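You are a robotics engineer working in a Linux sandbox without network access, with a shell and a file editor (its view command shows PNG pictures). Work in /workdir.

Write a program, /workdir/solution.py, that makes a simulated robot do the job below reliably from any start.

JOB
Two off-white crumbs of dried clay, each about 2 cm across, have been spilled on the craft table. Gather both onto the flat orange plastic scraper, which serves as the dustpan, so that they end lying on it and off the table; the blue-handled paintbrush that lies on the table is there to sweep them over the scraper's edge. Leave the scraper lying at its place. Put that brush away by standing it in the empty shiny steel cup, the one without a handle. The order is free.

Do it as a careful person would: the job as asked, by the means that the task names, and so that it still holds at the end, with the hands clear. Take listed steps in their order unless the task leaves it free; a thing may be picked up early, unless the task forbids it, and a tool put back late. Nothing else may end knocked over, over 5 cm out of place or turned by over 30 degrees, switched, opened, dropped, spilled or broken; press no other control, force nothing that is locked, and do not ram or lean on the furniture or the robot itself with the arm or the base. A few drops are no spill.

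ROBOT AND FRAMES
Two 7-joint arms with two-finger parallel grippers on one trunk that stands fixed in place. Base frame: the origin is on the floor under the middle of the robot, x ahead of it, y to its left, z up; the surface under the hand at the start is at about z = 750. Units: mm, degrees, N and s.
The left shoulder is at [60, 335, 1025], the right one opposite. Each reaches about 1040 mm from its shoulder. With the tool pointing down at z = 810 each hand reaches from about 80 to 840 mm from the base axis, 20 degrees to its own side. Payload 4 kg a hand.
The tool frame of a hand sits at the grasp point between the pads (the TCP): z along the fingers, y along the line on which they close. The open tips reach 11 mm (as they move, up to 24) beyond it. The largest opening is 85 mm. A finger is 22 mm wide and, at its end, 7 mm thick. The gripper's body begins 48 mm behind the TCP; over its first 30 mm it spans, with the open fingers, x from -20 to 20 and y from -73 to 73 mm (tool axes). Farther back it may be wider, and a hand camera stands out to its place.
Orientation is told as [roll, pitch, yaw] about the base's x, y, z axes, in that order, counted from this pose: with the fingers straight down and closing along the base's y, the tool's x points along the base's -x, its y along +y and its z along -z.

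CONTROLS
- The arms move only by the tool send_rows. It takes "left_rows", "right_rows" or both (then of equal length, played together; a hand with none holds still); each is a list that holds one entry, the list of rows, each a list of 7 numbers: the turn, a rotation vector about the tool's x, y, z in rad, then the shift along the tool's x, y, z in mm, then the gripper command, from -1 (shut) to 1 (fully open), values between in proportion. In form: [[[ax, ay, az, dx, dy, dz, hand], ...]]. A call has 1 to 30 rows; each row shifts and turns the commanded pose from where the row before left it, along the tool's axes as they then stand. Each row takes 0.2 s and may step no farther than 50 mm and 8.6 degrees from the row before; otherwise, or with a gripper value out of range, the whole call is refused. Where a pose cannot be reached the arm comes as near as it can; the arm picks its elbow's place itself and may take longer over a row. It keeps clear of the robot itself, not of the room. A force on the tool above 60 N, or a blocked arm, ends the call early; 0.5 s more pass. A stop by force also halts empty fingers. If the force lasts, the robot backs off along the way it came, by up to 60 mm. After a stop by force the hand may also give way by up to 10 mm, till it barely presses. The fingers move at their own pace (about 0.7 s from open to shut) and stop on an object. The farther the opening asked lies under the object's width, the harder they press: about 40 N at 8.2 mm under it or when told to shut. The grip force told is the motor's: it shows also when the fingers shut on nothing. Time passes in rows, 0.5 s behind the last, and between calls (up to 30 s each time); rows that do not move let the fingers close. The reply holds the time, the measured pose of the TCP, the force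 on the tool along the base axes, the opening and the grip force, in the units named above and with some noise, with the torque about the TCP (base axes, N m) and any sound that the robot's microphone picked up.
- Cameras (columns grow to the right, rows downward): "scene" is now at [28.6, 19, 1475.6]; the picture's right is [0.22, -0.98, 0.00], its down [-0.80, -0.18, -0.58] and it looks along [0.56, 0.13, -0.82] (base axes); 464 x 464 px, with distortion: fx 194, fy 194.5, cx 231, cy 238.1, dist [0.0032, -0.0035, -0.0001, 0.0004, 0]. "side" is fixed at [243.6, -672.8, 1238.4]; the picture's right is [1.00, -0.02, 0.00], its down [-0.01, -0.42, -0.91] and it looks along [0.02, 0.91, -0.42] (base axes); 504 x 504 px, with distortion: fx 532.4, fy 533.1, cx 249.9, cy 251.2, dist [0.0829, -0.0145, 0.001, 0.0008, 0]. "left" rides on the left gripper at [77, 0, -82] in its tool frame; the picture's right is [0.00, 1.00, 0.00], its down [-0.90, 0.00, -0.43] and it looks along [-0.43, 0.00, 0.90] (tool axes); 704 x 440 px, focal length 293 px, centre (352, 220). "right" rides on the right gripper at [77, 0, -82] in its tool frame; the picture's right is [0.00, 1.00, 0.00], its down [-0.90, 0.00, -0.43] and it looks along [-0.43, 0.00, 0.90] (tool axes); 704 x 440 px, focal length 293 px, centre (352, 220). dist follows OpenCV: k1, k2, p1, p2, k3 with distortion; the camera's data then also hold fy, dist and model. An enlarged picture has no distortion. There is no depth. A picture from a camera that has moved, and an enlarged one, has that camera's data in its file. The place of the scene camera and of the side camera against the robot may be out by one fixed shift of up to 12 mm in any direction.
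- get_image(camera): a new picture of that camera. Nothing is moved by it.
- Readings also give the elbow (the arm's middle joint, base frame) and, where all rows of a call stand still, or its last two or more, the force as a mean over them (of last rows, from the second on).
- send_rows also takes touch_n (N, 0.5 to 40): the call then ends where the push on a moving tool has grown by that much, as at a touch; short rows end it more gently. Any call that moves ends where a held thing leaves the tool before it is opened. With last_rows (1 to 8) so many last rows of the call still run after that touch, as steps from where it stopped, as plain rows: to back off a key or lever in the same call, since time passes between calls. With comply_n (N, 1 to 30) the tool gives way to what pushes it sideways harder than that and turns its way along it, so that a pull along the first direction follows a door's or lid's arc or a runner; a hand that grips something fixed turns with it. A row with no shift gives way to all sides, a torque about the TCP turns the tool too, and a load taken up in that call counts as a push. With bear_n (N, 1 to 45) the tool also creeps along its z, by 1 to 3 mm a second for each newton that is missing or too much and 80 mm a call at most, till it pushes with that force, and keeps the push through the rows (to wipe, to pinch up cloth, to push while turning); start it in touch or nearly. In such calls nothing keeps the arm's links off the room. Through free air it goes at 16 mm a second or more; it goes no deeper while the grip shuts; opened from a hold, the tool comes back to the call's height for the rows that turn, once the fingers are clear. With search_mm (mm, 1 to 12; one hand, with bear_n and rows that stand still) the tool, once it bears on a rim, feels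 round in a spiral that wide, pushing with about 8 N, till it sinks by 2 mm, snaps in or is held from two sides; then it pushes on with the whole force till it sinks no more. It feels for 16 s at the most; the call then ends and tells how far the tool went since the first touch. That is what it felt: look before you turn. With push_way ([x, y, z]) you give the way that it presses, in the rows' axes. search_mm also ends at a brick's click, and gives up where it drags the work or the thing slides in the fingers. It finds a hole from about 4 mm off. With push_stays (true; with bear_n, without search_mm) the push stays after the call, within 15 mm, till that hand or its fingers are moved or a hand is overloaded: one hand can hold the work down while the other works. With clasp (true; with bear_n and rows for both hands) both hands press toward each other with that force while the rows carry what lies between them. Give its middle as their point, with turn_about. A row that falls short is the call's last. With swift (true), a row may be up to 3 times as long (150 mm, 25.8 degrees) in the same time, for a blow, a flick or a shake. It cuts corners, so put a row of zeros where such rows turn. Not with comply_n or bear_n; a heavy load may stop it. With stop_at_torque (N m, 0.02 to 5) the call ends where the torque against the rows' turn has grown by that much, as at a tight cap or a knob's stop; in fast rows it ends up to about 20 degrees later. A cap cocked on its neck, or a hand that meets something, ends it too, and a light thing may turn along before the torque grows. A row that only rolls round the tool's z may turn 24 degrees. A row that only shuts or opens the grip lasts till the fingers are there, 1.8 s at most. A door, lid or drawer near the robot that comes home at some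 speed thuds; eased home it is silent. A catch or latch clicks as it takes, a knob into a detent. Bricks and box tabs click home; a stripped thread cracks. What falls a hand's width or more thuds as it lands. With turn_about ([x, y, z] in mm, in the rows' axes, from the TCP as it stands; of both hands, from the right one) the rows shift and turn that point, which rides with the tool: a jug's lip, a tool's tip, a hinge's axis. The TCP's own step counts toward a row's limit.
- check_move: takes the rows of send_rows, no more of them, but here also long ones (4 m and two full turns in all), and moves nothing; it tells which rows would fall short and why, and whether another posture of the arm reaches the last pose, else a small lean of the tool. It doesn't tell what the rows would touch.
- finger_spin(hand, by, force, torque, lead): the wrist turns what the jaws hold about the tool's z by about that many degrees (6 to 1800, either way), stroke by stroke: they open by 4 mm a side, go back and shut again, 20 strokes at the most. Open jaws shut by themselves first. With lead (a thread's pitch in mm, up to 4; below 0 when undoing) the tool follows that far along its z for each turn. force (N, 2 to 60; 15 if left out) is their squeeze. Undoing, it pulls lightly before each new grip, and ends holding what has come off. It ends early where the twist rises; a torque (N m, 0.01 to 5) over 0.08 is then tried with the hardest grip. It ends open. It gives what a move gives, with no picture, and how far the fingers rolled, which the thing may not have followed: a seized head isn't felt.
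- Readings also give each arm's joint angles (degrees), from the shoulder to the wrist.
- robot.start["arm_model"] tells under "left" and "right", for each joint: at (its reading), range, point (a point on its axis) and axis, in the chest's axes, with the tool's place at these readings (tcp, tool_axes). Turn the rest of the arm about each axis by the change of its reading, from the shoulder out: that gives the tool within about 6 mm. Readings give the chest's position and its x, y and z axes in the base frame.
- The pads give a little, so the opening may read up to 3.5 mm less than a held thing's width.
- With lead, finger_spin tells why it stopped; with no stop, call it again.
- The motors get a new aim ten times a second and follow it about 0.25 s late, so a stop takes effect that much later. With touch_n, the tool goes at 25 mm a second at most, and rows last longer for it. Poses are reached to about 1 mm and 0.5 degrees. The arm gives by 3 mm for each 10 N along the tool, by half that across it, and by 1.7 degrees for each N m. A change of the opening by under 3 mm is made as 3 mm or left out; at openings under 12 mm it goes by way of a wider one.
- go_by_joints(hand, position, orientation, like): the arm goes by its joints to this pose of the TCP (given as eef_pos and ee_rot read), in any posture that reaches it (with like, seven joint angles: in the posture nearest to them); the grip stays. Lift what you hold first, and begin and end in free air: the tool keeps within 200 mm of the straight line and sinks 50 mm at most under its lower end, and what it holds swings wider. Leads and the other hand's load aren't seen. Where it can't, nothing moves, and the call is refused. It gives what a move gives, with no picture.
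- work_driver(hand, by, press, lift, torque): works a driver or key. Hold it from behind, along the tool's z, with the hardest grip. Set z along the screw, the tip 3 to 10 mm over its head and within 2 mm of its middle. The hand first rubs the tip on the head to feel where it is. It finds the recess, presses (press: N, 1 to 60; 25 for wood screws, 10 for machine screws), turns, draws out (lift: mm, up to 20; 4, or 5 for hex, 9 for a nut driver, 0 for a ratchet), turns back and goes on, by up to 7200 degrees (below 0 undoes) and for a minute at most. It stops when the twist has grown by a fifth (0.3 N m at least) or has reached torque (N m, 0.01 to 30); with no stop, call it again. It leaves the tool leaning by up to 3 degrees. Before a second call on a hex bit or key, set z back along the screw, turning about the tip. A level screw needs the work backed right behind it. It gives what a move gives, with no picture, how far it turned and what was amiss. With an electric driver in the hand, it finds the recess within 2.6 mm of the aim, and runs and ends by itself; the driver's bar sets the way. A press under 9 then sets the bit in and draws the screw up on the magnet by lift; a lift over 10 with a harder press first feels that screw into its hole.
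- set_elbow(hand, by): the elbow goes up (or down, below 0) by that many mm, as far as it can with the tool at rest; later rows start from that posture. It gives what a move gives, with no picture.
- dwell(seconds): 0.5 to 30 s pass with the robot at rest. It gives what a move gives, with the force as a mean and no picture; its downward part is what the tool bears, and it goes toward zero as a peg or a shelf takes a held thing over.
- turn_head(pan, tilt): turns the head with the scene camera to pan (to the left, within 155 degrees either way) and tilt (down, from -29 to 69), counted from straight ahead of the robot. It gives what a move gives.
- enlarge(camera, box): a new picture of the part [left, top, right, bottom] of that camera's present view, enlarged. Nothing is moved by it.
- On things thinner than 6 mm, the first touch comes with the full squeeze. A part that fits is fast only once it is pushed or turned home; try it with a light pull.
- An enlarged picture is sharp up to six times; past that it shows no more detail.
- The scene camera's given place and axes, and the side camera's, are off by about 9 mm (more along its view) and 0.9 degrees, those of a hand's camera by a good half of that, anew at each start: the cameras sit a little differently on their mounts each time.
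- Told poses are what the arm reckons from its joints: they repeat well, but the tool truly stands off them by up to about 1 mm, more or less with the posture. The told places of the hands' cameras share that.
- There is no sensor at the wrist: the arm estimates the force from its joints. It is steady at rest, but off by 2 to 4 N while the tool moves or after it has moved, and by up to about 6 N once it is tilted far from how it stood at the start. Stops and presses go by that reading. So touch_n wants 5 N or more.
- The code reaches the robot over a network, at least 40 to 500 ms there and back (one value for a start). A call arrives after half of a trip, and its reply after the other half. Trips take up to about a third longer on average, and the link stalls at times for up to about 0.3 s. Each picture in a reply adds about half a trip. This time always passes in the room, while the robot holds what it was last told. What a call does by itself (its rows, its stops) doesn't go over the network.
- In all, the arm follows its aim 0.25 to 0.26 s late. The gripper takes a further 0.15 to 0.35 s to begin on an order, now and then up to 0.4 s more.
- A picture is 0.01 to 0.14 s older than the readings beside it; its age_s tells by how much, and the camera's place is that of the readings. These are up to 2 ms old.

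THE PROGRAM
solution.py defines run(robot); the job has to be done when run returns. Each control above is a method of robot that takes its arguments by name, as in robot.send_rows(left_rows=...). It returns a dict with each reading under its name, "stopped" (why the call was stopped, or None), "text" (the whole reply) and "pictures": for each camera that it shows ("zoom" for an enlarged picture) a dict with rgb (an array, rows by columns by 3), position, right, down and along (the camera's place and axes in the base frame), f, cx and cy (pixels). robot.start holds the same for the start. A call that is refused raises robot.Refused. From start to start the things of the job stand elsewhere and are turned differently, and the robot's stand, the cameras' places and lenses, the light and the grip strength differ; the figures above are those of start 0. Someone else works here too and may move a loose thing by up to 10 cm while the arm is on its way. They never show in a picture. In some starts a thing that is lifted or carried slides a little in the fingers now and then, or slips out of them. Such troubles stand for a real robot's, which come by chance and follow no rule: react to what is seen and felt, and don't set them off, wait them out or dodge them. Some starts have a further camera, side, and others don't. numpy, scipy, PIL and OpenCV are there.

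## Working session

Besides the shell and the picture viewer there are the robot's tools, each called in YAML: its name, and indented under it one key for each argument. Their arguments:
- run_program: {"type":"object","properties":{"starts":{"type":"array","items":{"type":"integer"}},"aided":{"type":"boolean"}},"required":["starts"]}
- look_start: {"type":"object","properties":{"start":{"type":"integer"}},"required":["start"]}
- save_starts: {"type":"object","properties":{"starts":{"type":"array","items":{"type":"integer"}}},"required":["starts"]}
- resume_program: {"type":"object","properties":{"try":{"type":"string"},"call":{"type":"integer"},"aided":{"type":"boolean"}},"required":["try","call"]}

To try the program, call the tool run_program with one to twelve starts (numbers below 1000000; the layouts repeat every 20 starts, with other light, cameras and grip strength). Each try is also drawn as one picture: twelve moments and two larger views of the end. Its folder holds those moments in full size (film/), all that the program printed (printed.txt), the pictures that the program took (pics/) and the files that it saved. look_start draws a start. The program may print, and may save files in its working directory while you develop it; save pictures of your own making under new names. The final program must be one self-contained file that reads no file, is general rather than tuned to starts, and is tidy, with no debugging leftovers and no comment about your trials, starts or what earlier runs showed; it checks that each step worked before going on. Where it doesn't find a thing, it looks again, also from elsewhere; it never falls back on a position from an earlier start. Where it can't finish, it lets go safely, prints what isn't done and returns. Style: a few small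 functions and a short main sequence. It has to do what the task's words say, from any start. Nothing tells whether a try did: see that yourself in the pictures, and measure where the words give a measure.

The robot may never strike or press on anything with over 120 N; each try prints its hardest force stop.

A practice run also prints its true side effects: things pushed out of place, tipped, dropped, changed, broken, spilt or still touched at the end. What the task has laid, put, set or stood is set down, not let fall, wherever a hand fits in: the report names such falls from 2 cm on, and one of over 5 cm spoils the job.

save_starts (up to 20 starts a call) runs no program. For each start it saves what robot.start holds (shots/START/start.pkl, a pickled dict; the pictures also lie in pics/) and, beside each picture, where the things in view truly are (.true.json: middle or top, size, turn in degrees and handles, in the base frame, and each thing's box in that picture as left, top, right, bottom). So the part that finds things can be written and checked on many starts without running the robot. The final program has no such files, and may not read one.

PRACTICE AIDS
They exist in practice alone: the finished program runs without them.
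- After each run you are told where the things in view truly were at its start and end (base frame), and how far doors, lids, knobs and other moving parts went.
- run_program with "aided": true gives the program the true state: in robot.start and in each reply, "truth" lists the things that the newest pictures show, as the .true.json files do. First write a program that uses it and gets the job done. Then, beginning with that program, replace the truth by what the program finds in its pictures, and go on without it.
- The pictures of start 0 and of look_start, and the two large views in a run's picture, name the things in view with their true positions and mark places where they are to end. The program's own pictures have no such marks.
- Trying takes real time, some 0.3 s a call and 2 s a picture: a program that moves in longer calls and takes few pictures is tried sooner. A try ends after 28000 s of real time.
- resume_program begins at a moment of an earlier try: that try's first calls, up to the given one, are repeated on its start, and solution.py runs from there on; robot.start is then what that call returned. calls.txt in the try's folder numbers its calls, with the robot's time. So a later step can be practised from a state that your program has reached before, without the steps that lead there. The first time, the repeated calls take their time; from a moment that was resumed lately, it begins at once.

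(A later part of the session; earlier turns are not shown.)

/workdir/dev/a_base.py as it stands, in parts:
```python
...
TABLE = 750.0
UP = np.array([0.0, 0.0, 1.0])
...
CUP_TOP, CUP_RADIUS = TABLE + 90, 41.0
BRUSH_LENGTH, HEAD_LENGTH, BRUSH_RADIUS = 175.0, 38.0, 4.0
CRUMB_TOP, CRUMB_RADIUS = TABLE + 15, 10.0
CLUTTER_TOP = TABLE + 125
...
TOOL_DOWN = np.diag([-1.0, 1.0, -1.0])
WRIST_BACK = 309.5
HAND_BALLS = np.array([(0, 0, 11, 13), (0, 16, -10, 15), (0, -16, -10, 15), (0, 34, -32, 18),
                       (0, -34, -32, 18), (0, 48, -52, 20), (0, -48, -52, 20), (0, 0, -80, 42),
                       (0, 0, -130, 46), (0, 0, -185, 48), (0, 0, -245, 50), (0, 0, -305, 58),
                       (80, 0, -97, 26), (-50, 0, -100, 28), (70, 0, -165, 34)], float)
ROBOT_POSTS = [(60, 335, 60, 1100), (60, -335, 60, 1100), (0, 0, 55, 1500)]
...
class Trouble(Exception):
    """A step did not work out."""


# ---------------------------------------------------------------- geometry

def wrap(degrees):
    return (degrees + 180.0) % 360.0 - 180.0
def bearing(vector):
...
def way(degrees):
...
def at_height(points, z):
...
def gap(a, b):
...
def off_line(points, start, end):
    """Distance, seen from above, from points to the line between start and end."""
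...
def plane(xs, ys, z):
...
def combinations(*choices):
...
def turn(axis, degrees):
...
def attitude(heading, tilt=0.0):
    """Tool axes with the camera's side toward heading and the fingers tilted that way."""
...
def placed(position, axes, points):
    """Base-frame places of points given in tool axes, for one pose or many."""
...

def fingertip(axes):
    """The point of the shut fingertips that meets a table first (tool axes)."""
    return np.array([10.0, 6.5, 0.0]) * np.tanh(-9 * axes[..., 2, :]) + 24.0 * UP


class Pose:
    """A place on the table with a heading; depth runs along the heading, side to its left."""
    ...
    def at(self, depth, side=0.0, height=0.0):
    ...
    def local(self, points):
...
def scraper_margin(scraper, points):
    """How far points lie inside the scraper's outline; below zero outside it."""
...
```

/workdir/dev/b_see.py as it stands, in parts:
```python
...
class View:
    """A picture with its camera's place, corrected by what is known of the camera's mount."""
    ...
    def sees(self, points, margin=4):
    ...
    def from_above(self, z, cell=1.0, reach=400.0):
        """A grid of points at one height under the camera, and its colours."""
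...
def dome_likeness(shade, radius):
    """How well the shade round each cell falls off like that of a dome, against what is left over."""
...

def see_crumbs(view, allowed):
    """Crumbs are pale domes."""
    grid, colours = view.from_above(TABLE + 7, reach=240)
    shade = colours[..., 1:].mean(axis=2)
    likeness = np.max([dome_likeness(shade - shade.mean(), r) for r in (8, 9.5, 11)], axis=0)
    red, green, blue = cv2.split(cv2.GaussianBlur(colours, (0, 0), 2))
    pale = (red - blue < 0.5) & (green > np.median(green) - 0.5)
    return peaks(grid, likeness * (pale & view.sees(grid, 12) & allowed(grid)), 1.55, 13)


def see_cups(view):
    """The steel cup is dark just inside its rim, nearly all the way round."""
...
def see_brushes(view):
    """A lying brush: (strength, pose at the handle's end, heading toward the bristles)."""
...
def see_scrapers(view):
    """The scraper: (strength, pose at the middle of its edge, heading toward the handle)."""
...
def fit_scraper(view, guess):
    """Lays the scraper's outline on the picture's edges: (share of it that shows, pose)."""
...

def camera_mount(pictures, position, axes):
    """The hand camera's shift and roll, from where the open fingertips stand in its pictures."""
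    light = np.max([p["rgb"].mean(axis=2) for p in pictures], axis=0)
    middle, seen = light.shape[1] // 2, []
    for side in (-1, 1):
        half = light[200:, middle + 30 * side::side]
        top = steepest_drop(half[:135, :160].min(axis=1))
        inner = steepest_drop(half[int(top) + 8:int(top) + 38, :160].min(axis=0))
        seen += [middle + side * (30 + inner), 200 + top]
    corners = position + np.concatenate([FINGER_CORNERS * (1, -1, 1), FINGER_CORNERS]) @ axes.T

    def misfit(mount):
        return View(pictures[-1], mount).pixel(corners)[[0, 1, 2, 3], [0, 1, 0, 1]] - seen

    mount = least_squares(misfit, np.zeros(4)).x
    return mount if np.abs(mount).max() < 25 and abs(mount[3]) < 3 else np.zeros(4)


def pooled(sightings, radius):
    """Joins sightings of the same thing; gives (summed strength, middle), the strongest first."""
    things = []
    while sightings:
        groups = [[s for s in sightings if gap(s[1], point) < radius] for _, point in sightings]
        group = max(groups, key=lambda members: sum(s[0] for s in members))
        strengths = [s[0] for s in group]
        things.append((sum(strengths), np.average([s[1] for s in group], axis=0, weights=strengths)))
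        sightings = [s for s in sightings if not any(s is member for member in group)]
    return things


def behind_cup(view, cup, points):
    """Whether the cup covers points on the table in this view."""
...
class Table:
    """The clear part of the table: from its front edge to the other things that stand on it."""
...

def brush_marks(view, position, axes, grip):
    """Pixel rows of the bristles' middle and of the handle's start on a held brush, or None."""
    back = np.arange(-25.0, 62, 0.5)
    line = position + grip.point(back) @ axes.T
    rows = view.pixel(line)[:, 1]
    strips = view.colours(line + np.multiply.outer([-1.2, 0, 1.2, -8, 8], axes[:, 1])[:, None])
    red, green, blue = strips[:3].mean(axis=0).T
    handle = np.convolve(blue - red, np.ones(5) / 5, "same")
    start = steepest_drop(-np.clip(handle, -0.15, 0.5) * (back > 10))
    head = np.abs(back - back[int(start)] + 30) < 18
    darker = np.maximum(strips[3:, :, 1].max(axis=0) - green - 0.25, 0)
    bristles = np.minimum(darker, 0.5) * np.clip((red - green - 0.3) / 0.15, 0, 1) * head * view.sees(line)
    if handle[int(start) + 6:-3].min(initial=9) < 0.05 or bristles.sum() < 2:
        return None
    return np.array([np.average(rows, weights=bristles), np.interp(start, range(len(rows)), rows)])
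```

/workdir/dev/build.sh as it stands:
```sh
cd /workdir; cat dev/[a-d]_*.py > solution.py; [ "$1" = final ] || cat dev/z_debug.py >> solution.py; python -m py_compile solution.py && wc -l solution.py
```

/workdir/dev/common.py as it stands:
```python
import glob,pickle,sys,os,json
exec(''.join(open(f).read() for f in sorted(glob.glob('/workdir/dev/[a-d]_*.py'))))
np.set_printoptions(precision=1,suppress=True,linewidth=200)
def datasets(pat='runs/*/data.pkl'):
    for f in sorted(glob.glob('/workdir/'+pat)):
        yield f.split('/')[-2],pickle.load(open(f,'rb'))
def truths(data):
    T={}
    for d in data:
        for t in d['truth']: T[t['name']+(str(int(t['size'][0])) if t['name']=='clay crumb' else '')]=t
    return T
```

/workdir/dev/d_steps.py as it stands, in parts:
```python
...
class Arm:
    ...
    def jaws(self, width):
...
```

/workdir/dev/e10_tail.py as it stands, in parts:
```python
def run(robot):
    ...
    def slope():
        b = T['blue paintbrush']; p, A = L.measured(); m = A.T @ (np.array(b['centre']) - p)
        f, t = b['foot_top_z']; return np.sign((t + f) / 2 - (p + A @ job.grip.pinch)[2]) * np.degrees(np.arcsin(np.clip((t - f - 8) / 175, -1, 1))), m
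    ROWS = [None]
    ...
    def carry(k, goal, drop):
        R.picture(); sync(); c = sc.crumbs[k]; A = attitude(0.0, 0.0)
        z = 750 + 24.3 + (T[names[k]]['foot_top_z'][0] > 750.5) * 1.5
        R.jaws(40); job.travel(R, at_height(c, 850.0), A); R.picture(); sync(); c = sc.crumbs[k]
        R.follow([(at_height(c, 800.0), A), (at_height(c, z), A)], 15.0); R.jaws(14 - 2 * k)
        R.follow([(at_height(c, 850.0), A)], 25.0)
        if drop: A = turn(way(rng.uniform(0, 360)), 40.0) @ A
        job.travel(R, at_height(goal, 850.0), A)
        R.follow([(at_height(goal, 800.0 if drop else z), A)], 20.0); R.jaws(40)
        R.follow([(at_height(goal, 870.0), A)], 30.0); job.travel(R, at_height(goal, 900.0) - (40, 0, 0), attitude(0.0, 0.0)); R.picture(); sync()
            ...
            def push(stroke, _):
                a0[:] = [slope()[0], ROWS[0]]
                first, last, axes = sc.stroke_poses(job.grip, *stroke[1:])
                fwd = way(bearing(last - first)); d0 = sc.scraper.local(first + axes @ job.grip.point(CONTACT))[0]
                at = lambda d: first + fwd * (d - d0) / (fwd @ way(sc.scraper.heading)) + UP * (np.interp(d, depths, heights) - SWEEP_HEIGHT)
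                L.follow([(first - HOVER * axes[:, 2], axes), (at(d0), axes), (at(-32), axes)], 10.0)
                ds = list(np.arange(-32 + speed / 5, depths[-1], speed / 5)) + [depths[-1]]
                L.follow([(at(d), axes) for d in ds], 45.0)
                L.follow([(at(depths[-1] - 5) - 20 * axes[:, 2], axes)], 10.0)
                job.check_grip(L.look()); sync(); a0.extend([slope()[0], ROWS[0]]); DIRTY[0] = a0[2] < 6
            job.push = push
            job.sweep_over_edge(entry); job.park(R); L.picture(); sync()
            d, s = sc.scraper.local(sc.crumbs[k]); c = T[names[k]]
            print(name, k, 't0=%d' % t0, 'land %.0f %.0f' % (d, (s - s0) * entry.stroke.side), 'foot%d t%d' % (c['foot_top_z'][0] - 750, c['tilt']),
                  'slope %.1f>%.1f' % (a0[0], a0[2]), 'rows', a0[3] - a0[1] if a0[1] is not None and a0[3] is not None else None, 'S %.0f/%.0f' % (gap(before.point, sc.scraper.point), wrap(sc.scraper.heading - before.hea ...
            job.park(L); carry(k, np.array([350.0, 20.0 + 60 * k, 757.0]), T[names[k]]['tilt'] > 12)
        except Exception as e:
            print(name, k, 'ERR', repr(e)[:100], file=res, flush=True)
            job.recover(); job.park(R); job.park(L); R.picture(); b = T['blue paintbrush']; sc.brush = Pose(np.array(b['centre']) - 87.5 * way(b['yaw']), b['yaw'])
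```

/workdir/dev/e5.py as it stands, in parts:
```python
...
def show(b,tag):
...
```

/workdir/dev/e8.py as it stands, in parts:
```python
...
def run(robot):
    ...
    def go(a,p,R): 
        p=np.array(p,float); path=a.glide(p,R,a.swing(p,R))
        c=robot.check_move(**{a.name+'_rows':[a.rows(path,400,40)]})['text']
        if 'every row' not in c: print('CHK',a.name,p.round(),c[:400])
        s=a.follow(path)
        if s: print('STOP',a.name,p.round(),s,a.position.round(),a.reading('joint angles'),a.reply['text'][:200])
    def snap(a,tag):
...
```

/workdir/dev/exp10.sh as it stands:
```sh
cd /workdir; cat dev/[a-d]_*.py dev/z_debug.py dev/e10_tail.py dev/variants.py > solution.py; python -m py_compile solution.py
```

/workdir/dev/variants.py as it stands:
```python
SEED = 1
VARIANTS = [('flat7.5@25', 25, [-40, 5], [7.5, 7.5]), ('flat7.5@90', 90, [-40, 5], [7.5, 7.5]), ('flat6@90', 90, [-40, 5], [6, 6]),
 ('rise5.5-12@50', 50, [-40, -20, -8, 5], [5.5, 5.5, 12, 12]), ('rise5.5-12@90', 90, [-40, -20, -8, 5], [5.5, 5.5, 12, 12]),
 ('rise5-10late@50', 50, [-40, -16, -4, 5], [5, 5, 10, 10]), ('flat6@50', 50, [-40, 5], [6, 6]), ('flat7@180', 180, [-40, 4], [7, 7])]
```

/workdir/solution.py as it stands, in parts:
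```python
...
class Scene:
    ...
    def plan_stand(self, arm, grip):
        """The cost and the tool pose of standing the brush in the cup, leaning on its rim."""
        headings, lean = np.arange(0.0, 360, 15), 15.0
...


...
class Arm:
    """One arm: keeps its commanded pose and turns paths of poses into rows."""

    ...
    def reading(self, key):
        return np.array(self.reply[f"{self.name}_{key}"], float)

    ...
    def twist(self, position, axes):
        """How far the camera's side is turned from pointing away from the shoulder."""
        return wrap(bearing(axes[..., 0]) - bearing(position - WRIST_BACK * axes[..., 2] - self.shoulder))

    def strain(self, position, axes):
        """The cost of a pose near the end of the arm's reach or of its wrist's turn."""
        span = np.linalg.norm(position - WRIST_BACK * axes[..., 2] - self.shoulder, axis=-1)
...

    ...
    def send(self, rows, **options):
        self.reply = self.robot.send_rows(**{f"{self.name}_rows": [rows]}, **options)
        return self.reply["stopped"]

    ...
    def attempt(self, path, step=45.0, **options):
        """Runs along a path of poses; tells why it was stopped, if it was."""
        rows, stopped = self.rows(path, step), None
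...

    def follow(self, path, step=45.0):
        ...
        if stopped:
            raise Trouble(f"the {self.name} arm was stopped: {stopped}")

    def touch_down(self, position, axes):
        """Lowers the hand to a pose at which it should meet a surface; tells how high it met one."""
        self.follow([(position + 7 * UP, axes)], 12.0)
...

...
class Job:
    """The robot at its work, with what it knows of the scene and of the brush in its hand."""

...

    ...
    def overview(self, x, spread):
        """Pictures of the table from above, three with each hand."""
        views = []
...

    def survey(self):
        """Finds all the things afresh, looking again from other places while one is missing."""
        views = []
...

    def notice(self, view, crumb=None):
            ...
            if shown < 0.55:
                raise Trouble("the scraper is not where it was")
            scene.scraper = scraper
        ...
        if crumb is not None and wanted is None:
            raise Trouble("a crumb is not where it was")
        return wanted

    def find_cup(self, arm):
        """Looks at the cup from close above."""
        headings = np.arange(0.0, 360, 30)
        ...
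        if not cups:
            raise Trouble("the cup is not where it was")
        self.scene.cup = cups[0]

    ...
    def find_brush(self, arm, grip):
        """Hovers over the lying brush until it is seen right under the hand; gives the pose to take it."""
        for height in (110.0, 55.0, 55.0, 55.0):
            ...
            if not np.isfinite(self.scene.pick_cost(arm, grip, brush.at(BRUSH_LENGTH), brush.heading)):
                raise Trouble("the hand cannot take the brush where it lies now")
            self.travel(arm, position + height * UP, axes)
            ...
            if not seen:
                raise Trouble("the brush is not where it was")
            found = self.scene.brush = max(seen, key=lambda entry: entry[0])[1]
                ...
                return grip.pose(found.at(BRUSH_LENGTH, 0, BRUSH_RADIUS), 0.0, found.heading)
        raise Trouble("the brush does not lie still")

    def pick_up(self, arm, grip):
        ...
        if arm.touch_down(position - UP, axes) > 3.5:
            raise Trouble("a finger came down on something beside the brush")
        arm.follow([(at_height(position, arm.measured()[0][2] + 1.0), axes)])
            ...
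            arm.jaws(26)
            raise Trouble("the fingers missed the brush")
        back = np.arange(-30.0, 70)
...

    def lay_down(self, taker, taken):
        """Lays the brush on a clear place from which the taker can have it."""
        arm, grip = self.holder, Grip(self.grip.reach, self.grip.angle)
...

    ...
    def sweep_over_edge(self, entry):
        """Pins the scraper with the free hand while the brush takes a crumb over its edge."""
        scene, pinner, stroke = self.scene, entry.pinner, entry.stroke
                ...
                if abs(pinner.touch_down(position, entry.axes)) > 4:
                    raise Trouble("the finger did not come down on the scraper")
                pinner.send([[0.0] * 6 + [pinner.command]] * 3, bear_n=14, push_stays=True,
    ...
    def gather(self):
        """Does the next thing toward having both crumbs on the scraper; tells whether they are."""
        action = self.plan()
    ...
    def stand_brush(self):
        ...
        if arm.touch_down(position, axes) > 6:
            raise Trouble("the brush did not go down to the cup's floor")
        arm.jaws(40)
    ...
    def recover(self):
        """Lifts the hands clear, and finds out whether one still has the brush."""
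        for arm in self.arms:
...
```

```bash
cd /workdir && cat runs/018*/res.txt; grep -E "STOP|CHK|!!|Trace" runs/018*/log.txt | cut -c1-200 | head -8; grep pick_up runs/018*/log.txt | sed 's/=>.*grip/grip/; s/|.*B err/B err/' | head -5
```

```text
flat7.5@25 0 t0=0 land 18 -11 foot-5 t128 slope 7.9>8.5 rows [26.7 19.1] S 3/1
flat7.5@25 1 t0=1 land -21 1 foot0 t1 slope 8.5>8.5 rows [4.  0.4] S 1/0
flat7.5@25 1 ERR Trouble('the left arm was stopped: stopped in row 5 (left hand): the held thing left the tool; the c
flat7.5@90 0 ERR Trouble('the left arm was stopped: stopped in row 4 (left hand): the held thing left the tool; the c
flat7.5@90 1 t0=1 land -22 -1 foot0 t1 slope 8.9>8.5 rows [1.8 0.7] S 1/0
flat6@90 0 ERR Trouble('the left arm was stopped: stopped in row 9 (left hand): the held thing left the tool; the c
flat6@90 1 t0=1 land -22 1 foot0 t1 slope 8.9>9.2 rows [3.1 0.2] S 1/0
rise5.5-12@50 0 ERR Trouble('the left arm cannot get to a pose')
rise5.5-12@50 1 t0=1 land -24 1 foot0 t1 slope 9.5>9.9 rows [ 3.6 -0.1] S 1/0
rise5.5-12@90 0 ERR Trouble('the left arm cannot get to a pose')
rise5.5-12@90 1 t0=1 land -22 -0 foot0 t1 slope 10.5>9.9 rows [1.2 0.2] S 0/0
rise5-10late@50 0 ERR Trouble('the left arm cannot get to a pose')
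rise5-10late@50 1 t0=1 land -22 1 foot0 t1 slope 10.5>10.2 rows [2.2 0.1] S 1/0
flat6@50 0 ERR Trouble('the left arm cannot get to a pose')
flat6@50 1 t0=1 land -23 1 foot0 t1 slope 11.9>8.2 rows [-5.2 -2.2] S 1/0
flat7@180 0 ERR Trouble('the left arm cannot get to a pose')
flat7@180 1 ERR Trouble('the left arm was stopped: stopped in row 4 (left hand): the held thing left the tool; the c
202.6 #147    STOP stopped in row 5 (left hand): the held thing left the tool; the commanded pose is now the measured one
221.6 #161    STOP stopped in row 4 (left hand): the held thing left the tool; the commanded pose is now the measured one
348.2 #263    STOP stopped in row 9 (left hand): the held thing left the tool; the commanded pose is now the measured one
432.7 #326    CHK left hand would fall short: row 4, 5, 6 (row 4: joint 4 at its end (1 is at the shoulder); short by 19.0 mm and 0.0 degrees; no clear posture reaches the last pose from here)
432.7 #327    CHK left hand would fall short: row 4, 5, 6 (row 4: joint 4 at its end (1 is at the shoulder); short by 20.0 mm and 0.0 degrees; no clear posture reaches the last pose from here)
432.7 #328    CHK left hand would fall short: row 4, 5, 6 (row 4: joint 4 at its end (1 is at the shoulder); short by 29.0 mm and 0.0 degrees; no clear posture reaches the last pose from here)
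432.7 #329    CHK left hand would fall short: row 4, 5, 6 (row 4: joint 4 at its end (1 is at the shoulder); short by 47.0 mm and 0.0 degrees; no clear posture reaches the last pose from here)
432.7 #330    CHK left hand would fall short: row 4, 5, 6 (row 4: joint 4 at its end (1 is at the shoulder); short by 81.0 mm and 0.0 degrees; no clear posture reaches the last pose from here)
 54.7 #39 pick_up right G63/0 grip 62.6/0.0 w8.4 B err[-4.1 -0.2 -0.4] slope -0/1
```

```bash
cd /workdir && python - <<'EOF'
p='dev/e10_tail.py'; s=open(p).read()
s=s.replace("f, t = b['foot_top_z']; return np.degrees(np.arcsin(np.clip((t - f - 8) / 175, -1, 1))), m",
"f, t = b['foot_top_z']; return np.sign((t + f) / 2 - (p + A @ job.grip.pinch)[2]) * np.degrees(np.arcsin(np.clip((t - f - 8) / 175, -1, 1))), m")
s=s.replace("z = 750 + 26.5 +","z = 750 + 24.3 +").replace("R.jaws(12)","R.jaws(14 - 2 * k)")
s=s.replace("DIRTY[0] = a0[2] < 5.5","DIRTY[0] = a0[2] < 6")
s=s.replace("[330.0, 50.0 + 50 * k, 757.0]","[350.0, 20.0 + 60 * k, 757.0]")
open(p,'w').write(s)
EOF
sh dev/exp10.sh; python - <<'EOF'
import glob
print(sorted(glob.glob('/workdir/runs/018*/pics/*right.png'))[4:14])
EOF
```

```text
['/workdir/runs/018_start0/pics/033_right.png', '/workdir/runs/018_start0/pics/037_right.png', '/workdir/runs/018_start0/pics/044_right.png', '/workdir/runs/018_start0/pics/046_right.png', '/workdir/runs/018_start0/pics/074_right.png', '/workdir/runs/018_start0/pics/080_right.png', '/workdir/runs/018_start0/pics/089_right.png', '/workdir/runs/018_start0/pics/095_right.png', '/workdir/runs/018_start0/pics/139_right.png', '/workdir/runs/018_start0/pics/145_right.png']
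```

run_program:
  starts: [0]
  aided: true

```text
start 0: the program ran to its end; ended at 1557 s after 1221 calls; force stops 0; side effects: scraper was pushed out of place; blue brush is still touched; picture: runs/019_start0/film.png
truly, at the start (base frame, mm): blue paintbrush middle [463.0, 31.0, 754.0], turned -80.0 degrees; clay crumb middle [350.0, 45.0, 757.0], turned -141.0 degrees; orange plastic scraper middle [351.0, -141.0, 751.0], turned 57.0 degrees; clay crumb middle [344.0, 93.0, 756.0], turned -99.0 degrees; steel tool cup middle [475.0, 196.0, 795.0], turned -116.0 degrees; clay berry pot middle [663.0, -228.0, 775.0], turned 170.0 degrees; checked drying tray middle [660.0, -240.0, 754.0], turned 90.0 degrees; clay pebble pot middle [669.0, -284.0, 775.0], turned 130.0 degrees
truly, at the end (base frame, mm): blue paintbrush middle [315.0, -520.0, 1002.0], turned 0.0 degrees; clay crumb middle [349.0, 21.0, 757.0], turned -90.0 degrees; orange plastic scraper middle [397.0, -58.0, 751.0], turned 38.0 degrees; clay crumb middle [334.0, 82.0, 756.0], turned 93.0 degrees; steel tool cup middle [475.0, 196.0, 795.0], turned -116.0 degrees; grey work tile middle [600.0, -600.0, 753.0], turned 85.0 degrees; unpainted puppy figurine middle [638.0, -450.0, 776.0], turned 100.0 degrees; crumpled tissue middle [682.0, 176.0, 760.0]; peach clay ball middle [662.0, 311.0, 765.0]; white clay disc middle [698.0, 233.0, 754.0]; small wire coil middle [664.0, 308.0, 755.0], turned 90.0 degrees
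```

```bash
cd /workdir && cat runs/019*/res.txt | cut -c1-130; grep -E "STOP|CHK|!!|Trace" runs/019*/log.txt | cut -c1-150 | head -5
```

```text
flat7.5@25 0 t0=0 land 15 -14 foot-4 t144 slope 7.9>7.6 rows [23. 17.] S 3/2
flat7.5@25 1 t0=1 land -29 -0 foot0 t1 slope -7.6>7.6 rows [-0.2  0.3] S 0/0
flat7.5@90 0 ERR Trouble('the left arm was stopped: it fell short')
flat7.5@90 1 ERR Trouble('the left arm was stopped: it fell short')
flat6@90 0 t0=0 land -28 -1 foot0 t0 slope 7.9>-7.9 rows [-4.6  0.7] S 1/1
flat6@90 1 t0=1 land 16 0 foot2 t1 slope 8.9>7.9 rows [-0.   1.2] S 2/1
rise5.5-12@50 0 t0=0 land 18 -9 foot-1 t163 slope 8.2>3.9 rows [14.  11.9] S 1/0
rise5.5-12@50 1 t0=1 land 17 -3 foot-3 t153 slope 8.5>2.0 rows [ 9.2 10.7] S 1/0
rise5.5-12@90 0 t0=0 land 16 -7 foot-1 t163 slope 8.5>4.3 rows [16.2 13.3] S 2/-1
rise5.5-12@90 1 t0=1 land 16 6 foot-3 t153 slope 8.5>1.3 rows [9.1 9.1] S 0/0
rise5-10late@50 0 t0=0 land 21 -2 foot-3 t153 slope 9.2>4.6 rows [18.5 14.1] S 13/-9
rise5-10late@50 1 t0=1 land 11 2 foot-3 t145 slope 9.2>4.9 rows [16.4 13.4] S 2/0
flat6@50 0 ERR Trouble('the right arm was stopped: it fell short')
flat6@50 1 ERR Trouble('the left arm was stopped: it fell short')
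flat7@180 0 t0=0 land -16 1 foot0 t0 slope 8.5>-8.9 rows [27.1 19.8] S 6/-1
flat7@180 1 t0=1 land 14 -1 foot-4 t144 slope 8.5>6.2 rows [20.8 15.1] S 2/1
1221.9 #950 sweep_over_edge cost 49 right [ 315. -147.]->[ 347. -119.] s-1 r0 pin z[-6.1 -0.9 -7.9] x35 !! the right arm was stopped: it fell short
1485.5 #1172    CHK left hand would fall short: row 5, 6 (row 5: joint 1 at its end (1 is at the shoulder); short by 120.0 mm and 0.0 degrees; another
1485.5 #1173    CHK left hand would fall short: row 5, 6 (row 5: joint 1 at its end (1 is at the shoulder); short by 119.0 mm and 0.0 degrees; another
```

```bash
cd /workdir && grep -vE "CHK|lay_down|survey" runs/019*/log.txt | sed 's/=>.*grip/grip/; s/| T.* S/S/; s/cost.*pin//; s/stopped in row.*//' | cut -c1-120 | sed -n 1,75p
```

```text
 52.1 #34    touch right -0.2 [1.4 1.2 1.3] 
 55.8 #39 pick_up right G63/0 grip 62.2/0.0 w8.4 S351,-141,57 B err[-4.4 -0.2  0.3] slope 0/1
 98.4 #69    touch left -0.2 [-0.8 -1.   1.6] 
112.5 #78 sweep_over_edge  z[-5.5 -2.7 -7.9] x-5 grip 62.2/0.0 w8.4 S353,-136,58 B err[-5.7  0.1 -2.5] slope 8/19
172.3 #125    touch left -0.3 [-1.1 -2.   2.4] 
185.7 #134 sweep_over_edge  z[-5.5 -2.7 -7.9] x-5 grip 62.2/0.0 w8.1 S356,-135,56 B err[-3.4  0.3 -3.6] slope 8/20
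286.0 #217    touch left -0.2 [-0.1 -1.   1.7] 
298.6 #226 sweep_over_edge  z[-5.6 -2.6 -7.9] x-5 grip 62.2/0.0 w8.1 S358,-128,56 B err[-1.   0.2 -3.8] slope 8/20
328.3 #249    touch right 1.1 [0.2 1.6 2.6] 
346.8 #264    touch right -0.2 [-0.7  0.5  1.9] 
350.3 #269 pick_up right G63/0 grip 63.6/0.0 w8.4 S358,-128,56 B err[-3.9  0.7  0.3] slope -0/37
392.8 #299    touch left -0.1 [ 0.9 -3.2  1.4] 
405.5 #308 sweep_over_edge  z[-5.6 -2.6 -7.9] x-5 grip 63.6/0.0 w8.4 S360,-124,56 B err[-3.6  0.2 -0. ] slope 8/39
462.9 #355    touch left -0.2 [-0.7 -2.9  2.2] 
475.5 #364 sweep_over_edge  z[-5.6 -2.6 -7.9] x-5 grip 63.6/0.0 w8.4 S362,-121,55 B err[-3.9 -0.2 -1. ] slope 8/49
505.8 #387    touch right 0.1 [-0.2 -0.1  2.1] 
523.4 #402    touch right -0.1 [0.7 1.  2.1] 
527.0 #407 pick_up right G63/0 grip 64.0/0.0 w8.4 S362,-119,55 B err[-3.4  0.2  0. ] slope -0/72
567.5 #437    touch left -0.2 [-0.9 -0.9  1.7] 
580.3 #446 sweep_over_edge  z[-5.6 -2.6 -7.9] x-5 grip 64.0/0.0 w8.4 S362,-114,55 B err[-2.7 -0.3 -1.3] slope 8/74
610.8 #469    touch right 0.3 [ 1.1 -0.3  1.9] 
628.8 #484    touch right -0.2 [0.  0.  0.4] 
632.5 #489 pick_up right G63/0 grip 62.0/0.0 w8.4 S362,-119,55 B err[-4.2 -0.4 -0.1] slope 0/72
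690.8 #535    touch left -0.4 [-1.3 -2.4  5.6] None
704.1 #544 sweep_over_edge  z[-5.6 -2.5 -7.9] x-5 grip 62.0/0.0 w8.4 S363,-113,53 B err[-4.4 -0.5 -2.3] slope 8/69
736.2 #567    touch right 0.2 [0.4 0.6 1.4] 
754.0 #582    touch right -0.3 [0.6 0.6 0.9] 
757.7 #587 pick_up right G63/0 grip 63.1/0.0 w8.4 S363,-114,53 B err[-4.  -0.1  0.5] slope -0/72
798.6 #617    touch left -0.1 [-0.8 -1.9  2.3] 
811.2 #626 sweep_over_edge  z[-5.7 -2.3 -7.9] x-5 grip 63.1/0.0 w8.4 S364,-111,52 B err[-3.4 -0.2 -0.7] slope 8/64
841.9 #649    touch right 0.1 [-0.3  0.7  0.6] 
860.5 #664    touch right 0.0 [0.4 0.4 1.5] 
864.9 #669 pick_up right G63/0 grip 63.7/0.0 w8.4 S365,-110,52 B err[-3.3  0.1  0.5] slope -0/72
974.0 #763    touch left 0.2 [-0.3 -3.1  1.6] 
986.7 #772 sweep_over_edge  z[-1.  -6.1 -7.9] x55 grip 63.7/0.0 w8.1 S364,-101,42 B err[-4.4 -0.6 -0.3] slope 8/54
1018.7 #795    touch right 0.2 [-0.3  0.6  1.8] 
1036.7 #810    touch right -0.3 [0.1 0.3 2. ] 
1040.2 #815 pick_up right G63/0 grip 62.1/0.0 w8.4 S364,-105,42 B err[-3.3  0.   0.4] slope -0/37
1097.6 #861    touch left 0.1 [-2.8 -2.5  0.6] 
1110.5 #870 sweep_over_edge  z[-6.1 -1.1 -7.9] x34 grip 62.1/0.0 w8.4 S367,-100,40 B err[-4.9 -0.7 -1.8] slope 8/44
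1144.0 #893    touch right 0.4 [0.7 0.8 4.1] 
1161.9 #908    touch right -0.1 [0.1 0.1 1.3] 
1165.6 #913 pick_up right G63/0 grip 62.6/0.0 w8.4 S367,-99,39 B err[-3.8  0.2  0.1] slope -0/72
1210.4 #943    touch left -0.5 [-1.5 -0.7  5. ] None
1221.9 #950 sweep_over_edge  z[-6.1 -0.9 -7.9] x35 !! the right arm was stopped: it fell short
1234.2 #958    touch right 1.0 [-0.3  0.1  1. ] 
1248.9 #971    touch right 0.0 [ 1.3 -0.1  1.1] 
1252.5 #976 pick_up right G63/0 grip 62.8/0.0 w8.4 S389,-79,38 B err[-3.8 -0.2  0.1] slope -0/71
1350.5 #1061    touch right 0.6 [0.7 0.  2.4] 
1364.4 #1074    touch right -0.1 [ 0.4 -0.5  1. ] 
1368.0 #1079 pick_up right G63/0 grip 63.5/0.0 w8.4 S389,-58,39 B err[-4.   0.3 -0.1] slope 0/72
1372.5 #1083    SOUND ['heard: thud']
1409.4 #1109    touch left -0.1 [-1.4 -2.   1.1] 
1421.4 #1118 sweep_over_edge  z[-6.1 -0.9 -7.9] x35 grip 63.5/0.0 w8.4 S394,-51,37 B err[-3.6 -0.2 -2.6] slope 8/85
1452.2 #1141    touch right 1.4 [0.2 1.5 1.6] 
1469.8 #1156    touch right -0.1 [0.2 0.8 0.8] 
1473.2 #1161 pick_up right G63/0 grip 62.7/0.0 w8.4 S395,-57,37 B err[-3.9  0.4  0. ] slope -0/108
1520.2 #1193    touch left -0.1 [-0.5 -2.3 -0.1] 
1532.9 #1202 sweep_over_edge  z[-6.1 -0.8 -7.9] x35 grip 62.7/0.0 w8.4 S396,-56,38 B err[-3.8  0.4 -2.5] slope 8/120
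```

```bash
cd /workdir
cat >> dev/common.py <<'EOF'
def load_pic(path):
    from PIL import Image
    j=json.load(open(path[:-4]+'.json')); p={k:np.array(v) if isinstance(v,list) else v for k,v in j.items()}
    p['rgb']=np.array(Image.open(path).convert('RGB')); return p
def tool_pose(p):
    C=np.stack([p[k] for k in('right','down','along')],1); a=np.radians(25.5)
    M=np.array([[0,1,0],[-np.cos(a),0,-np.sin(a)],[-np.sin(a),0,np.cos(a)]]).T; R=C@M.T
    return p['position']-R@np.array([77,0,-82.]),R
EOF
cat > dev/t16.py <<'EOF'
exec(open('dev/common.py').read())
P='runs/013_start0/pics/'
print(open(P+'007_left.json').read()[:400])
pics=[load_pic(P+n+'_left.png') for n in('007','010','013')]
m=camera_mount(pics,*tool_pose(pics[-1])); print(m)
out=[]
for n,c in(('179',(330,-167)),('184',(345,-151)),('235',(268,-171)),('230',(295,-68))):
    v=View(load_pic(P+n+'_left.png'),m); c=np.array([*c,757.])
    grid,colours=v.from_above(TABLE+7,reach=240); shade=colours[...,1:].mean(axis=2)
    L=[dome_likeness(shade-shade.mean(),r) for r in(7,8,9.5,11)]
    near=gap(grid,c)<12
    red,green,blue=cv2.split(cv2.GaussianBlur(colours,(0,0),2)); i=np.unravel_index((np.max(L,0)*near).argmax(),near.shape)
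    print(n,[round(float(l[near].max()),2) for l in L],grid[i],(red-blue)[i],green[i]-np.median(green))
    im=np.exp(colours[i[0]-30:i[0]+30,i[1]-30:i[1]+30])-10; out.append(cv2.resize(im,(300,300),interpolation=cv2.INTER_CUBIC))
cv2.imwrite('dev/m1.png',np.hstack(out)[...,::-1].clip(0,255).astype(np.uint8))
EOF
python dev/t16.py
```

```text
{"position": [429.7, 399.2, 1132.3], "right": [-0.0019, -1.0, 0.0018], "down": [-1.0, 0.0018, 0.0098], "along": [-0.0098, -0.0018, -1.0], "f": 293.4, "cx": 352.0, "cy": 220.0, "age_s": 0.102}
[ 6.6 -0.8 11.6  0.5]
179 [1.31, 1.41, 1.53, 1.99] [ 328.2 -166.6  757. ] 0.13331747 0.20057106
184 [1.25, 1.16, 1.3, 1.27] [ 344.7 -151.6  757. ] 0.13505888 0.21403217
235 [1.34, 1.34, 0.97, 0.45] [ 267.3 -173.2  757. ] 0.14286995 0.64513063
230 [1.88, 1.92, 1.06, 0.41] [293.8 -67.8 757. ] 0.13609552 0.39914465
```

View /workdir/dev/m1.png

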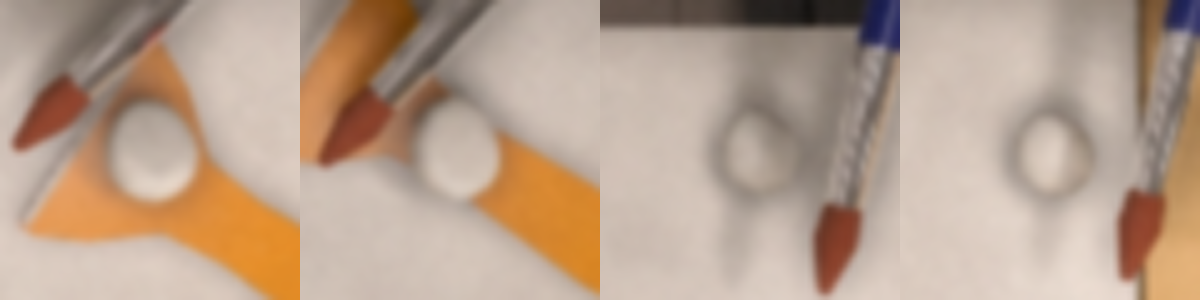

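```bash
cd /workdir && mkdir -p old && cp dev/[a-d]_*.py dev/z_debug.py old/ && python - <<'EOF'
p='dev/a_base.py'; s=open(p).read()
s=s.replace("175.0, 38.0, 4.0","175.0, 40.0, 4.0")
s=s.replace("WRIST_BACK = 309.5\n","UPPER_ARM, FOREARM, WRIST_BACK, ARM_RADIUS = 420.0, 314.0, 309.5, 70.0\n")
s=s.replace('''    """A step did not work out."""
''','''    """A step did not work out."""


class OutOfReach(Trouble):
    """A move was not made, since the arm cannot make it."""
''')
s=s.replace('''def fingertip(axes):''','''def apart(first, second):
    """The least gap between two sets of balls."""
    offsets = first[..., :, None, :3] - second[..., None, :, :3]
    gaps = np.linalg.norm(offsets, axis=-1) - first[..., :, None, 3] - second[..., None, :, 3]
    return gaps.min(axis=(-1, -2))


def fingertip(axes):''')
open(p,'w').write(s)

p='dev/b_see.py'; s=open(p).read()
s=s.replace("def see_crumbs(view, allowed):","def see_crumbs(view, allowed, least):").replace("allowed(grid)), 1.55, 13)","allowed(grid)), least, 13)")
i=s.index("def brush_marks")
s=s[:i]+'''def handle_start(view, position, axes):
    """How far behind its tip's due place the blue of a held brush begins; nan if it does not show."""
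    back = np.arange(15.0, GRIP.reach - 8, 0.25)
    crest = position + (GRIP.point(back) - (BRUSH_RADIUS - 1) * UP) @ axes.T
    red, _, blue = view.colours(crest + np.multiply.outer([-1.5, 0, 1.5], axes[:, 1])[:, None]).mean(axis=0).T
    handle = np.clip((blue - red) / 0.3, 0, 1) - 0.5
    start = np.cumsum(handle).argmin()
    return back[start] if 8 < start < len(back) - 12 else np.nan


def brush_in_cup(view, cup):
    """Whether the blue handle shows in the cup's mouth, seen from above."""
    grid, colours = view.from_above(CUP_TOP)
    blue = (colours[..., 2] - colours[..., 0] > 0.3) & (gap(grid, cup) < CUP_RADIUS + 10)
    return blue.sum() > 40
'''
open(p,'w').write(s)
EOF
cat > dev/c_plan.py <<'EOF'


# ---------------------------------------------------------------- planning

SLOPE = 8.0         # of the brush while it sweeps
CONTACT = 18.0      # how far behind its tip the brush meets a crumb
SWEEP_HEIGHT = 7.5  # of the brush's axis there
TOUCH = 12.0        # from the brush's axis to the middle of a crumb that it pushes
LEAD = 8.0          # how far behind a crumb the brush is lowered
HOVER = 26.0        # how far it is raised between strokes
STROKE = 125.0      # the longest stroke
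AT_EDGE = -9.5      # depth of a crumb that lies against the scraper's edge
# From there the brush rises as it goes on (way, height), which rolls the crumb over the edge.
RISE = [(0.0, -2.0), (11.0, 3.0), (22.0, 5.5), (27.0, 5.5)]
LANDING = 17.0      # depth at which it comes to rest
DRIFT = 3.0         # how far it strays toward the brush's handle as it rolls
NECK = 41.0         # depth at which the first crumb is out of the second one's way
PIN_DEPTH = 83.0    # where the other hand presses on the scraper
SAFE_MARGIN = 4.5   # a crumb's middle lies at least so far inside the scraper's outline
LEAN = 20.0         # of the brush in the cup
SWAP_COST = 500.0   # of passing the brush to the other hand, in mm of sweeping

Stroke = namedtuple("Stroke", "arm crumb goal side roll")
Entry = namedtuple("Entry", "cost stroke pinner position axes")


class Grip:
    """How the brush lies between the fingers: how far its tip stands out, and at what angle."""

    def __init__(self, reach, angle):
        axes = attitude(0.0, angle)
        self.reach, self.angle = reach, angle
        self.pinch = fingertip(axes) + (BRUSH_RADIUS - 1) * axes[2]
        points = self.point(np.array([3.0, 11, 20, 30, 42, 85, 102, 120, 137, 154, 171]))
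        self.balls = np.vstack([HAND_BALLS, np.insert(points, 3, BRUSH_RADIUS, axis=1)])

    def point(self, back):
        """Points on the brush's axis, so far behind its tip (tool axes)."""
        return self.pinch + np.multiply.outer(self.reach - back, way(self.angle)[[0, 2, 1]])

    def pose(self, points, back, heading, slope=0.0, roll=0.0):
        """The tool pose that brings a point of the brush to points, its tip sloping down that way."""
        level = attitude(heading, self.angle - slope)
        axes = turn(level @ (self.point(0) - self.point(1)), roll) @ level
        return points - axes @ self.point(back), axes

    def lying(self, tips, heading):
        """The tool pose for a brush that lies on the table."""
        return self.pose(at_height(tips, TABLE + BRUSH_RADIUS), 0.0, heading)


GRIP = Grip(63.0, 0.0)


def squeeze(clearance, wanted=8.0):
    """The cost of passing so close to something; endless where it would be touched."""
    return np.where(clearance < 0, np.inf, 3 * np.maximum(wanted - clearance, 0) ** 2)


class Scene:
    """What is known of the table and of the things on it."""

    def __init__(self, table, cup, scraper, brush, crumbs):
        self.table, self.cup, self.scraper, self.brush, self.crumbs = table, cup, scraper, brush, crumbs

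    def margins(self):
        return scraper_margin(self.scraper, np.array(self.crumbs))

    def open_table(self, view, points):
        """Whether points lie on the clear part of the table, and in sight."""
        return ((points[..., 0] > self.table.front + 2) & (self.table.room(points) > 6)
                & (np.abs(points[..., 1]) < 465) & ~behind_cup(view, self.cup, points))

    def clearance(self, starts, ends, radii, crumbs):
        """The least gap between balls on level ways and all that stands on the table."""
        posts = [(*self.cup[:2], CUP_RADIUS + 3, CUP_TOP + 3), *ROBOT_POSTS]
        posts += [(*crumb[:2], CRUMB_RADIUS, CRUMB_TOP - 3) for crumb in crumbs]
        room = np.min([self.table.room(p) for p in (starts, (starts + ends) / 2, ends)], axis=0)
        gaps = np.maximum(room, starts[..., 2] - CLUTTER_TOP)
        for x, y, radius, top in posts:
            beside = off_line(np.array([x, y, 0.0]), starts, ends) - radius
            gaps = np.minimum(gaps, np.maximum(beside, starts[..., 2] - top))
        return (gaps - radii).min(axis=-1)

    def move_cost(self, arm, first, last, axes, balls, crumbs):
        """The cost of a level move of the tool, by its reach and by what it comes near."""
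        starts, ends = placed(first, axes, balls), placed(last, axes, balls)
        strain = np.maximum(arm.strain(first, axes), arm.strain(last, axes))
        return strain + squeeze(self.clearance(starts, ends, balls[:, 3], crumbs))

    def stroke_poses(self, starts, goals, side, roll):
        """First and last position, and the axes, of the tool as it pushes crumbs to goals."""
        heading = bearing(goals - starts)
        first, last = starts - (TOUCH + LEAD) * way(heading), goals - TOUCH * way(heading)
        over = np.max([scraper_margin(self.scraper, p) for p in (first, last)], axis=0) > -12
        enters = (self.scraper.local(starts)[0] < 3) & (scraper_margin(self.scraper, goals) > 0)
        height = TABLE + SWEEP_HEIGHT + 1.5 * (over & ~enters)
        position, axes = GRIP.pose(at_height(first, height), CONTACT, heading + 90 * side, SLOPE, roll)
        return position, position + at_height(last - first, 0.0), axes

    def stroke_cost(self, arm, starts, goals, side, roll, others):
        first, last, axes = self.stroke_poses(starts, goals, side, roll)
        crumb = [at_height(p, TABLE + 7)[:, None] for p in (starts + 0.3 * (goals - starts), goals)]
        return (self.move_cost(arm, first, last, axes, GRIP.balls, others) + 2.0 * np.abs(roll)
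                + squeeze(self.clearance(*crumb, CRUMB_RADIUS - 5, others), 11.0))

    def best_strokes(self, arm, starts, goals, others):
        """For each push the cost of the best way to hold the brush, with its side and roll."""
        sides, rolls = combinations([1, -1], [0.0, 30.0, -30.0])
        costs = np.full((len(sides), len(starts)), np.inf)
        for index in np.argsort(np.abs(rolls), kind="stable"):
            open_ = costs.min(axis=0) > 2.0 * abs(rolls[index]) + 1
            if open_.any():
                costs[index, open_] = self.stroke_cost(
                    arm, starts[open_], goals[open_], sides[index], rolls[index], others)
        return costs.min(axis=0), sides[costs.argmin(axis=0)], rolls[costs.argmin(axis=0)]

    def drag_cost(self, starts, goals):
        """The cost of a crumb's way past the scraper and along the table's front edge."""
        points = starts + np.linspace(0, 1, 9)[1:, None, None] * (goals - starts)
        cost = 0.0
        for room, wanted in ((lambda p: -scraper_margin(self.scraper, p), 16.0),
                             (lambda p: p[..., 0] - self.table.front, 19.0)):
            needed = np.minimum(room(starts) + 0.25 * gap(points, starts), np.clip(room(goals), 15, wanted))
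            cost = cost + squeeze((room(points) - needed).min(axis=0) + 1, 10.0) / 3
        return cost

    def entry_goals(self, starts, sides):
        """Where strokes over the edge aim from these places, and whether they are in line with it."""
        depth, side = self.scraper.local(starts)
        slant = np.clip((sides * DRIFT - side) / np.maximum(3 - depth, 1), -0.25, 0.25)
        miss = np.abs(side + slant * (3 - depth) - sides * DRIFT)
        goals = self.scraper.at(LANDING + 0 * depth, side + slant * (LANDING - depth))
        return goals, (miss < 3.5) & (depth > -55) & (depth < 3)

    def pin_poses(self, pinner):
        """Costs, positions and axes of the ways for a hand to press on the scraper's handle."""
        headings, leans, toward = combinations(np.arange(0.0, 360, 30), [12.0, 25.0, 38.0],
                                               self.scraper.heading + np.arange(-90.0, 91, 30))
        axes = turn(way(toward + 90), leans) @ attitude(headings)
        positions = self.scraper.at(PIN_DEPTH, 0, 2) - np.einsum("nij,nj->ni", axes, fingertip(axes))
        costs = self.move_cost(pinner, positions, positions, axes, HAND_BALLS, self.crumbs) + leans
        costs += pinner.strain(at_height(positions, TABLE + 150), axes)
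        return [values[np.isfinite(costs)] for values in (costs, positions, axes)]

    def plan_entry(self, arm, pinner, others, crumb=None):
        """The best way over the edge for a crumb where it lies, or else from the best place."""
        sides, rolls, depths = combinations([1, -1], [0.0, 18.0, -18.0, 35.0, -35.0], [-22.0, -15.0])
        starts = self.scraper.at(depths, sides * DRIFT) if crumb is None else crumb + 0 * way(depths)
        goals, in_line = self.entry_goals(starts, sides)
        costs = self.stroke_cost(arm, starts, goals, sides, rolls, others) + 8 * (22 + depths)
        costs[~in_line] = np.inf
        first, last, axes = self.stroke_poses(starts, goals, sides, rolls)
        pin_costs, pins, pin_axes = self.pin_poses(pinner)
        pinning, *coming = (pinner.body(pins + up * UP, pin_axes, HAND_BALLS) for up in (0, 60, 120))
        best = Entry(np.inf, Stroke(arm, self.scraper.at(-22), None, None, None), None, None, None)
        for i in np.argsort(costs):
            if not costs[i] < best.cost or not len(pins):
                break
            done, lifted, waiting = (arm.body(p, axes[i], GRIP.balls)
                                     for p in (last[i], last[i] + HOVER * UP, first[i] + HOVER * UP))
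            gaps = [apart(pinning, done), apart(pinning, lifted), *(apart(c, waiting) for c in coming)]
            totals = costs[i] + pin_costs + squeeze(np.min(gaps, axis=0) - 6, 30.0) / 10
            j = totals.argmin()
            if totals[j] < best.cost:
                stroke = Stroke(arm, starts[i], goals[i], sides[i], rolls[i])
                best = Entry(totals[j], stroke, pinner, pins[j], pin_axes[j])
        return best

    def waypoints(self, crumb):
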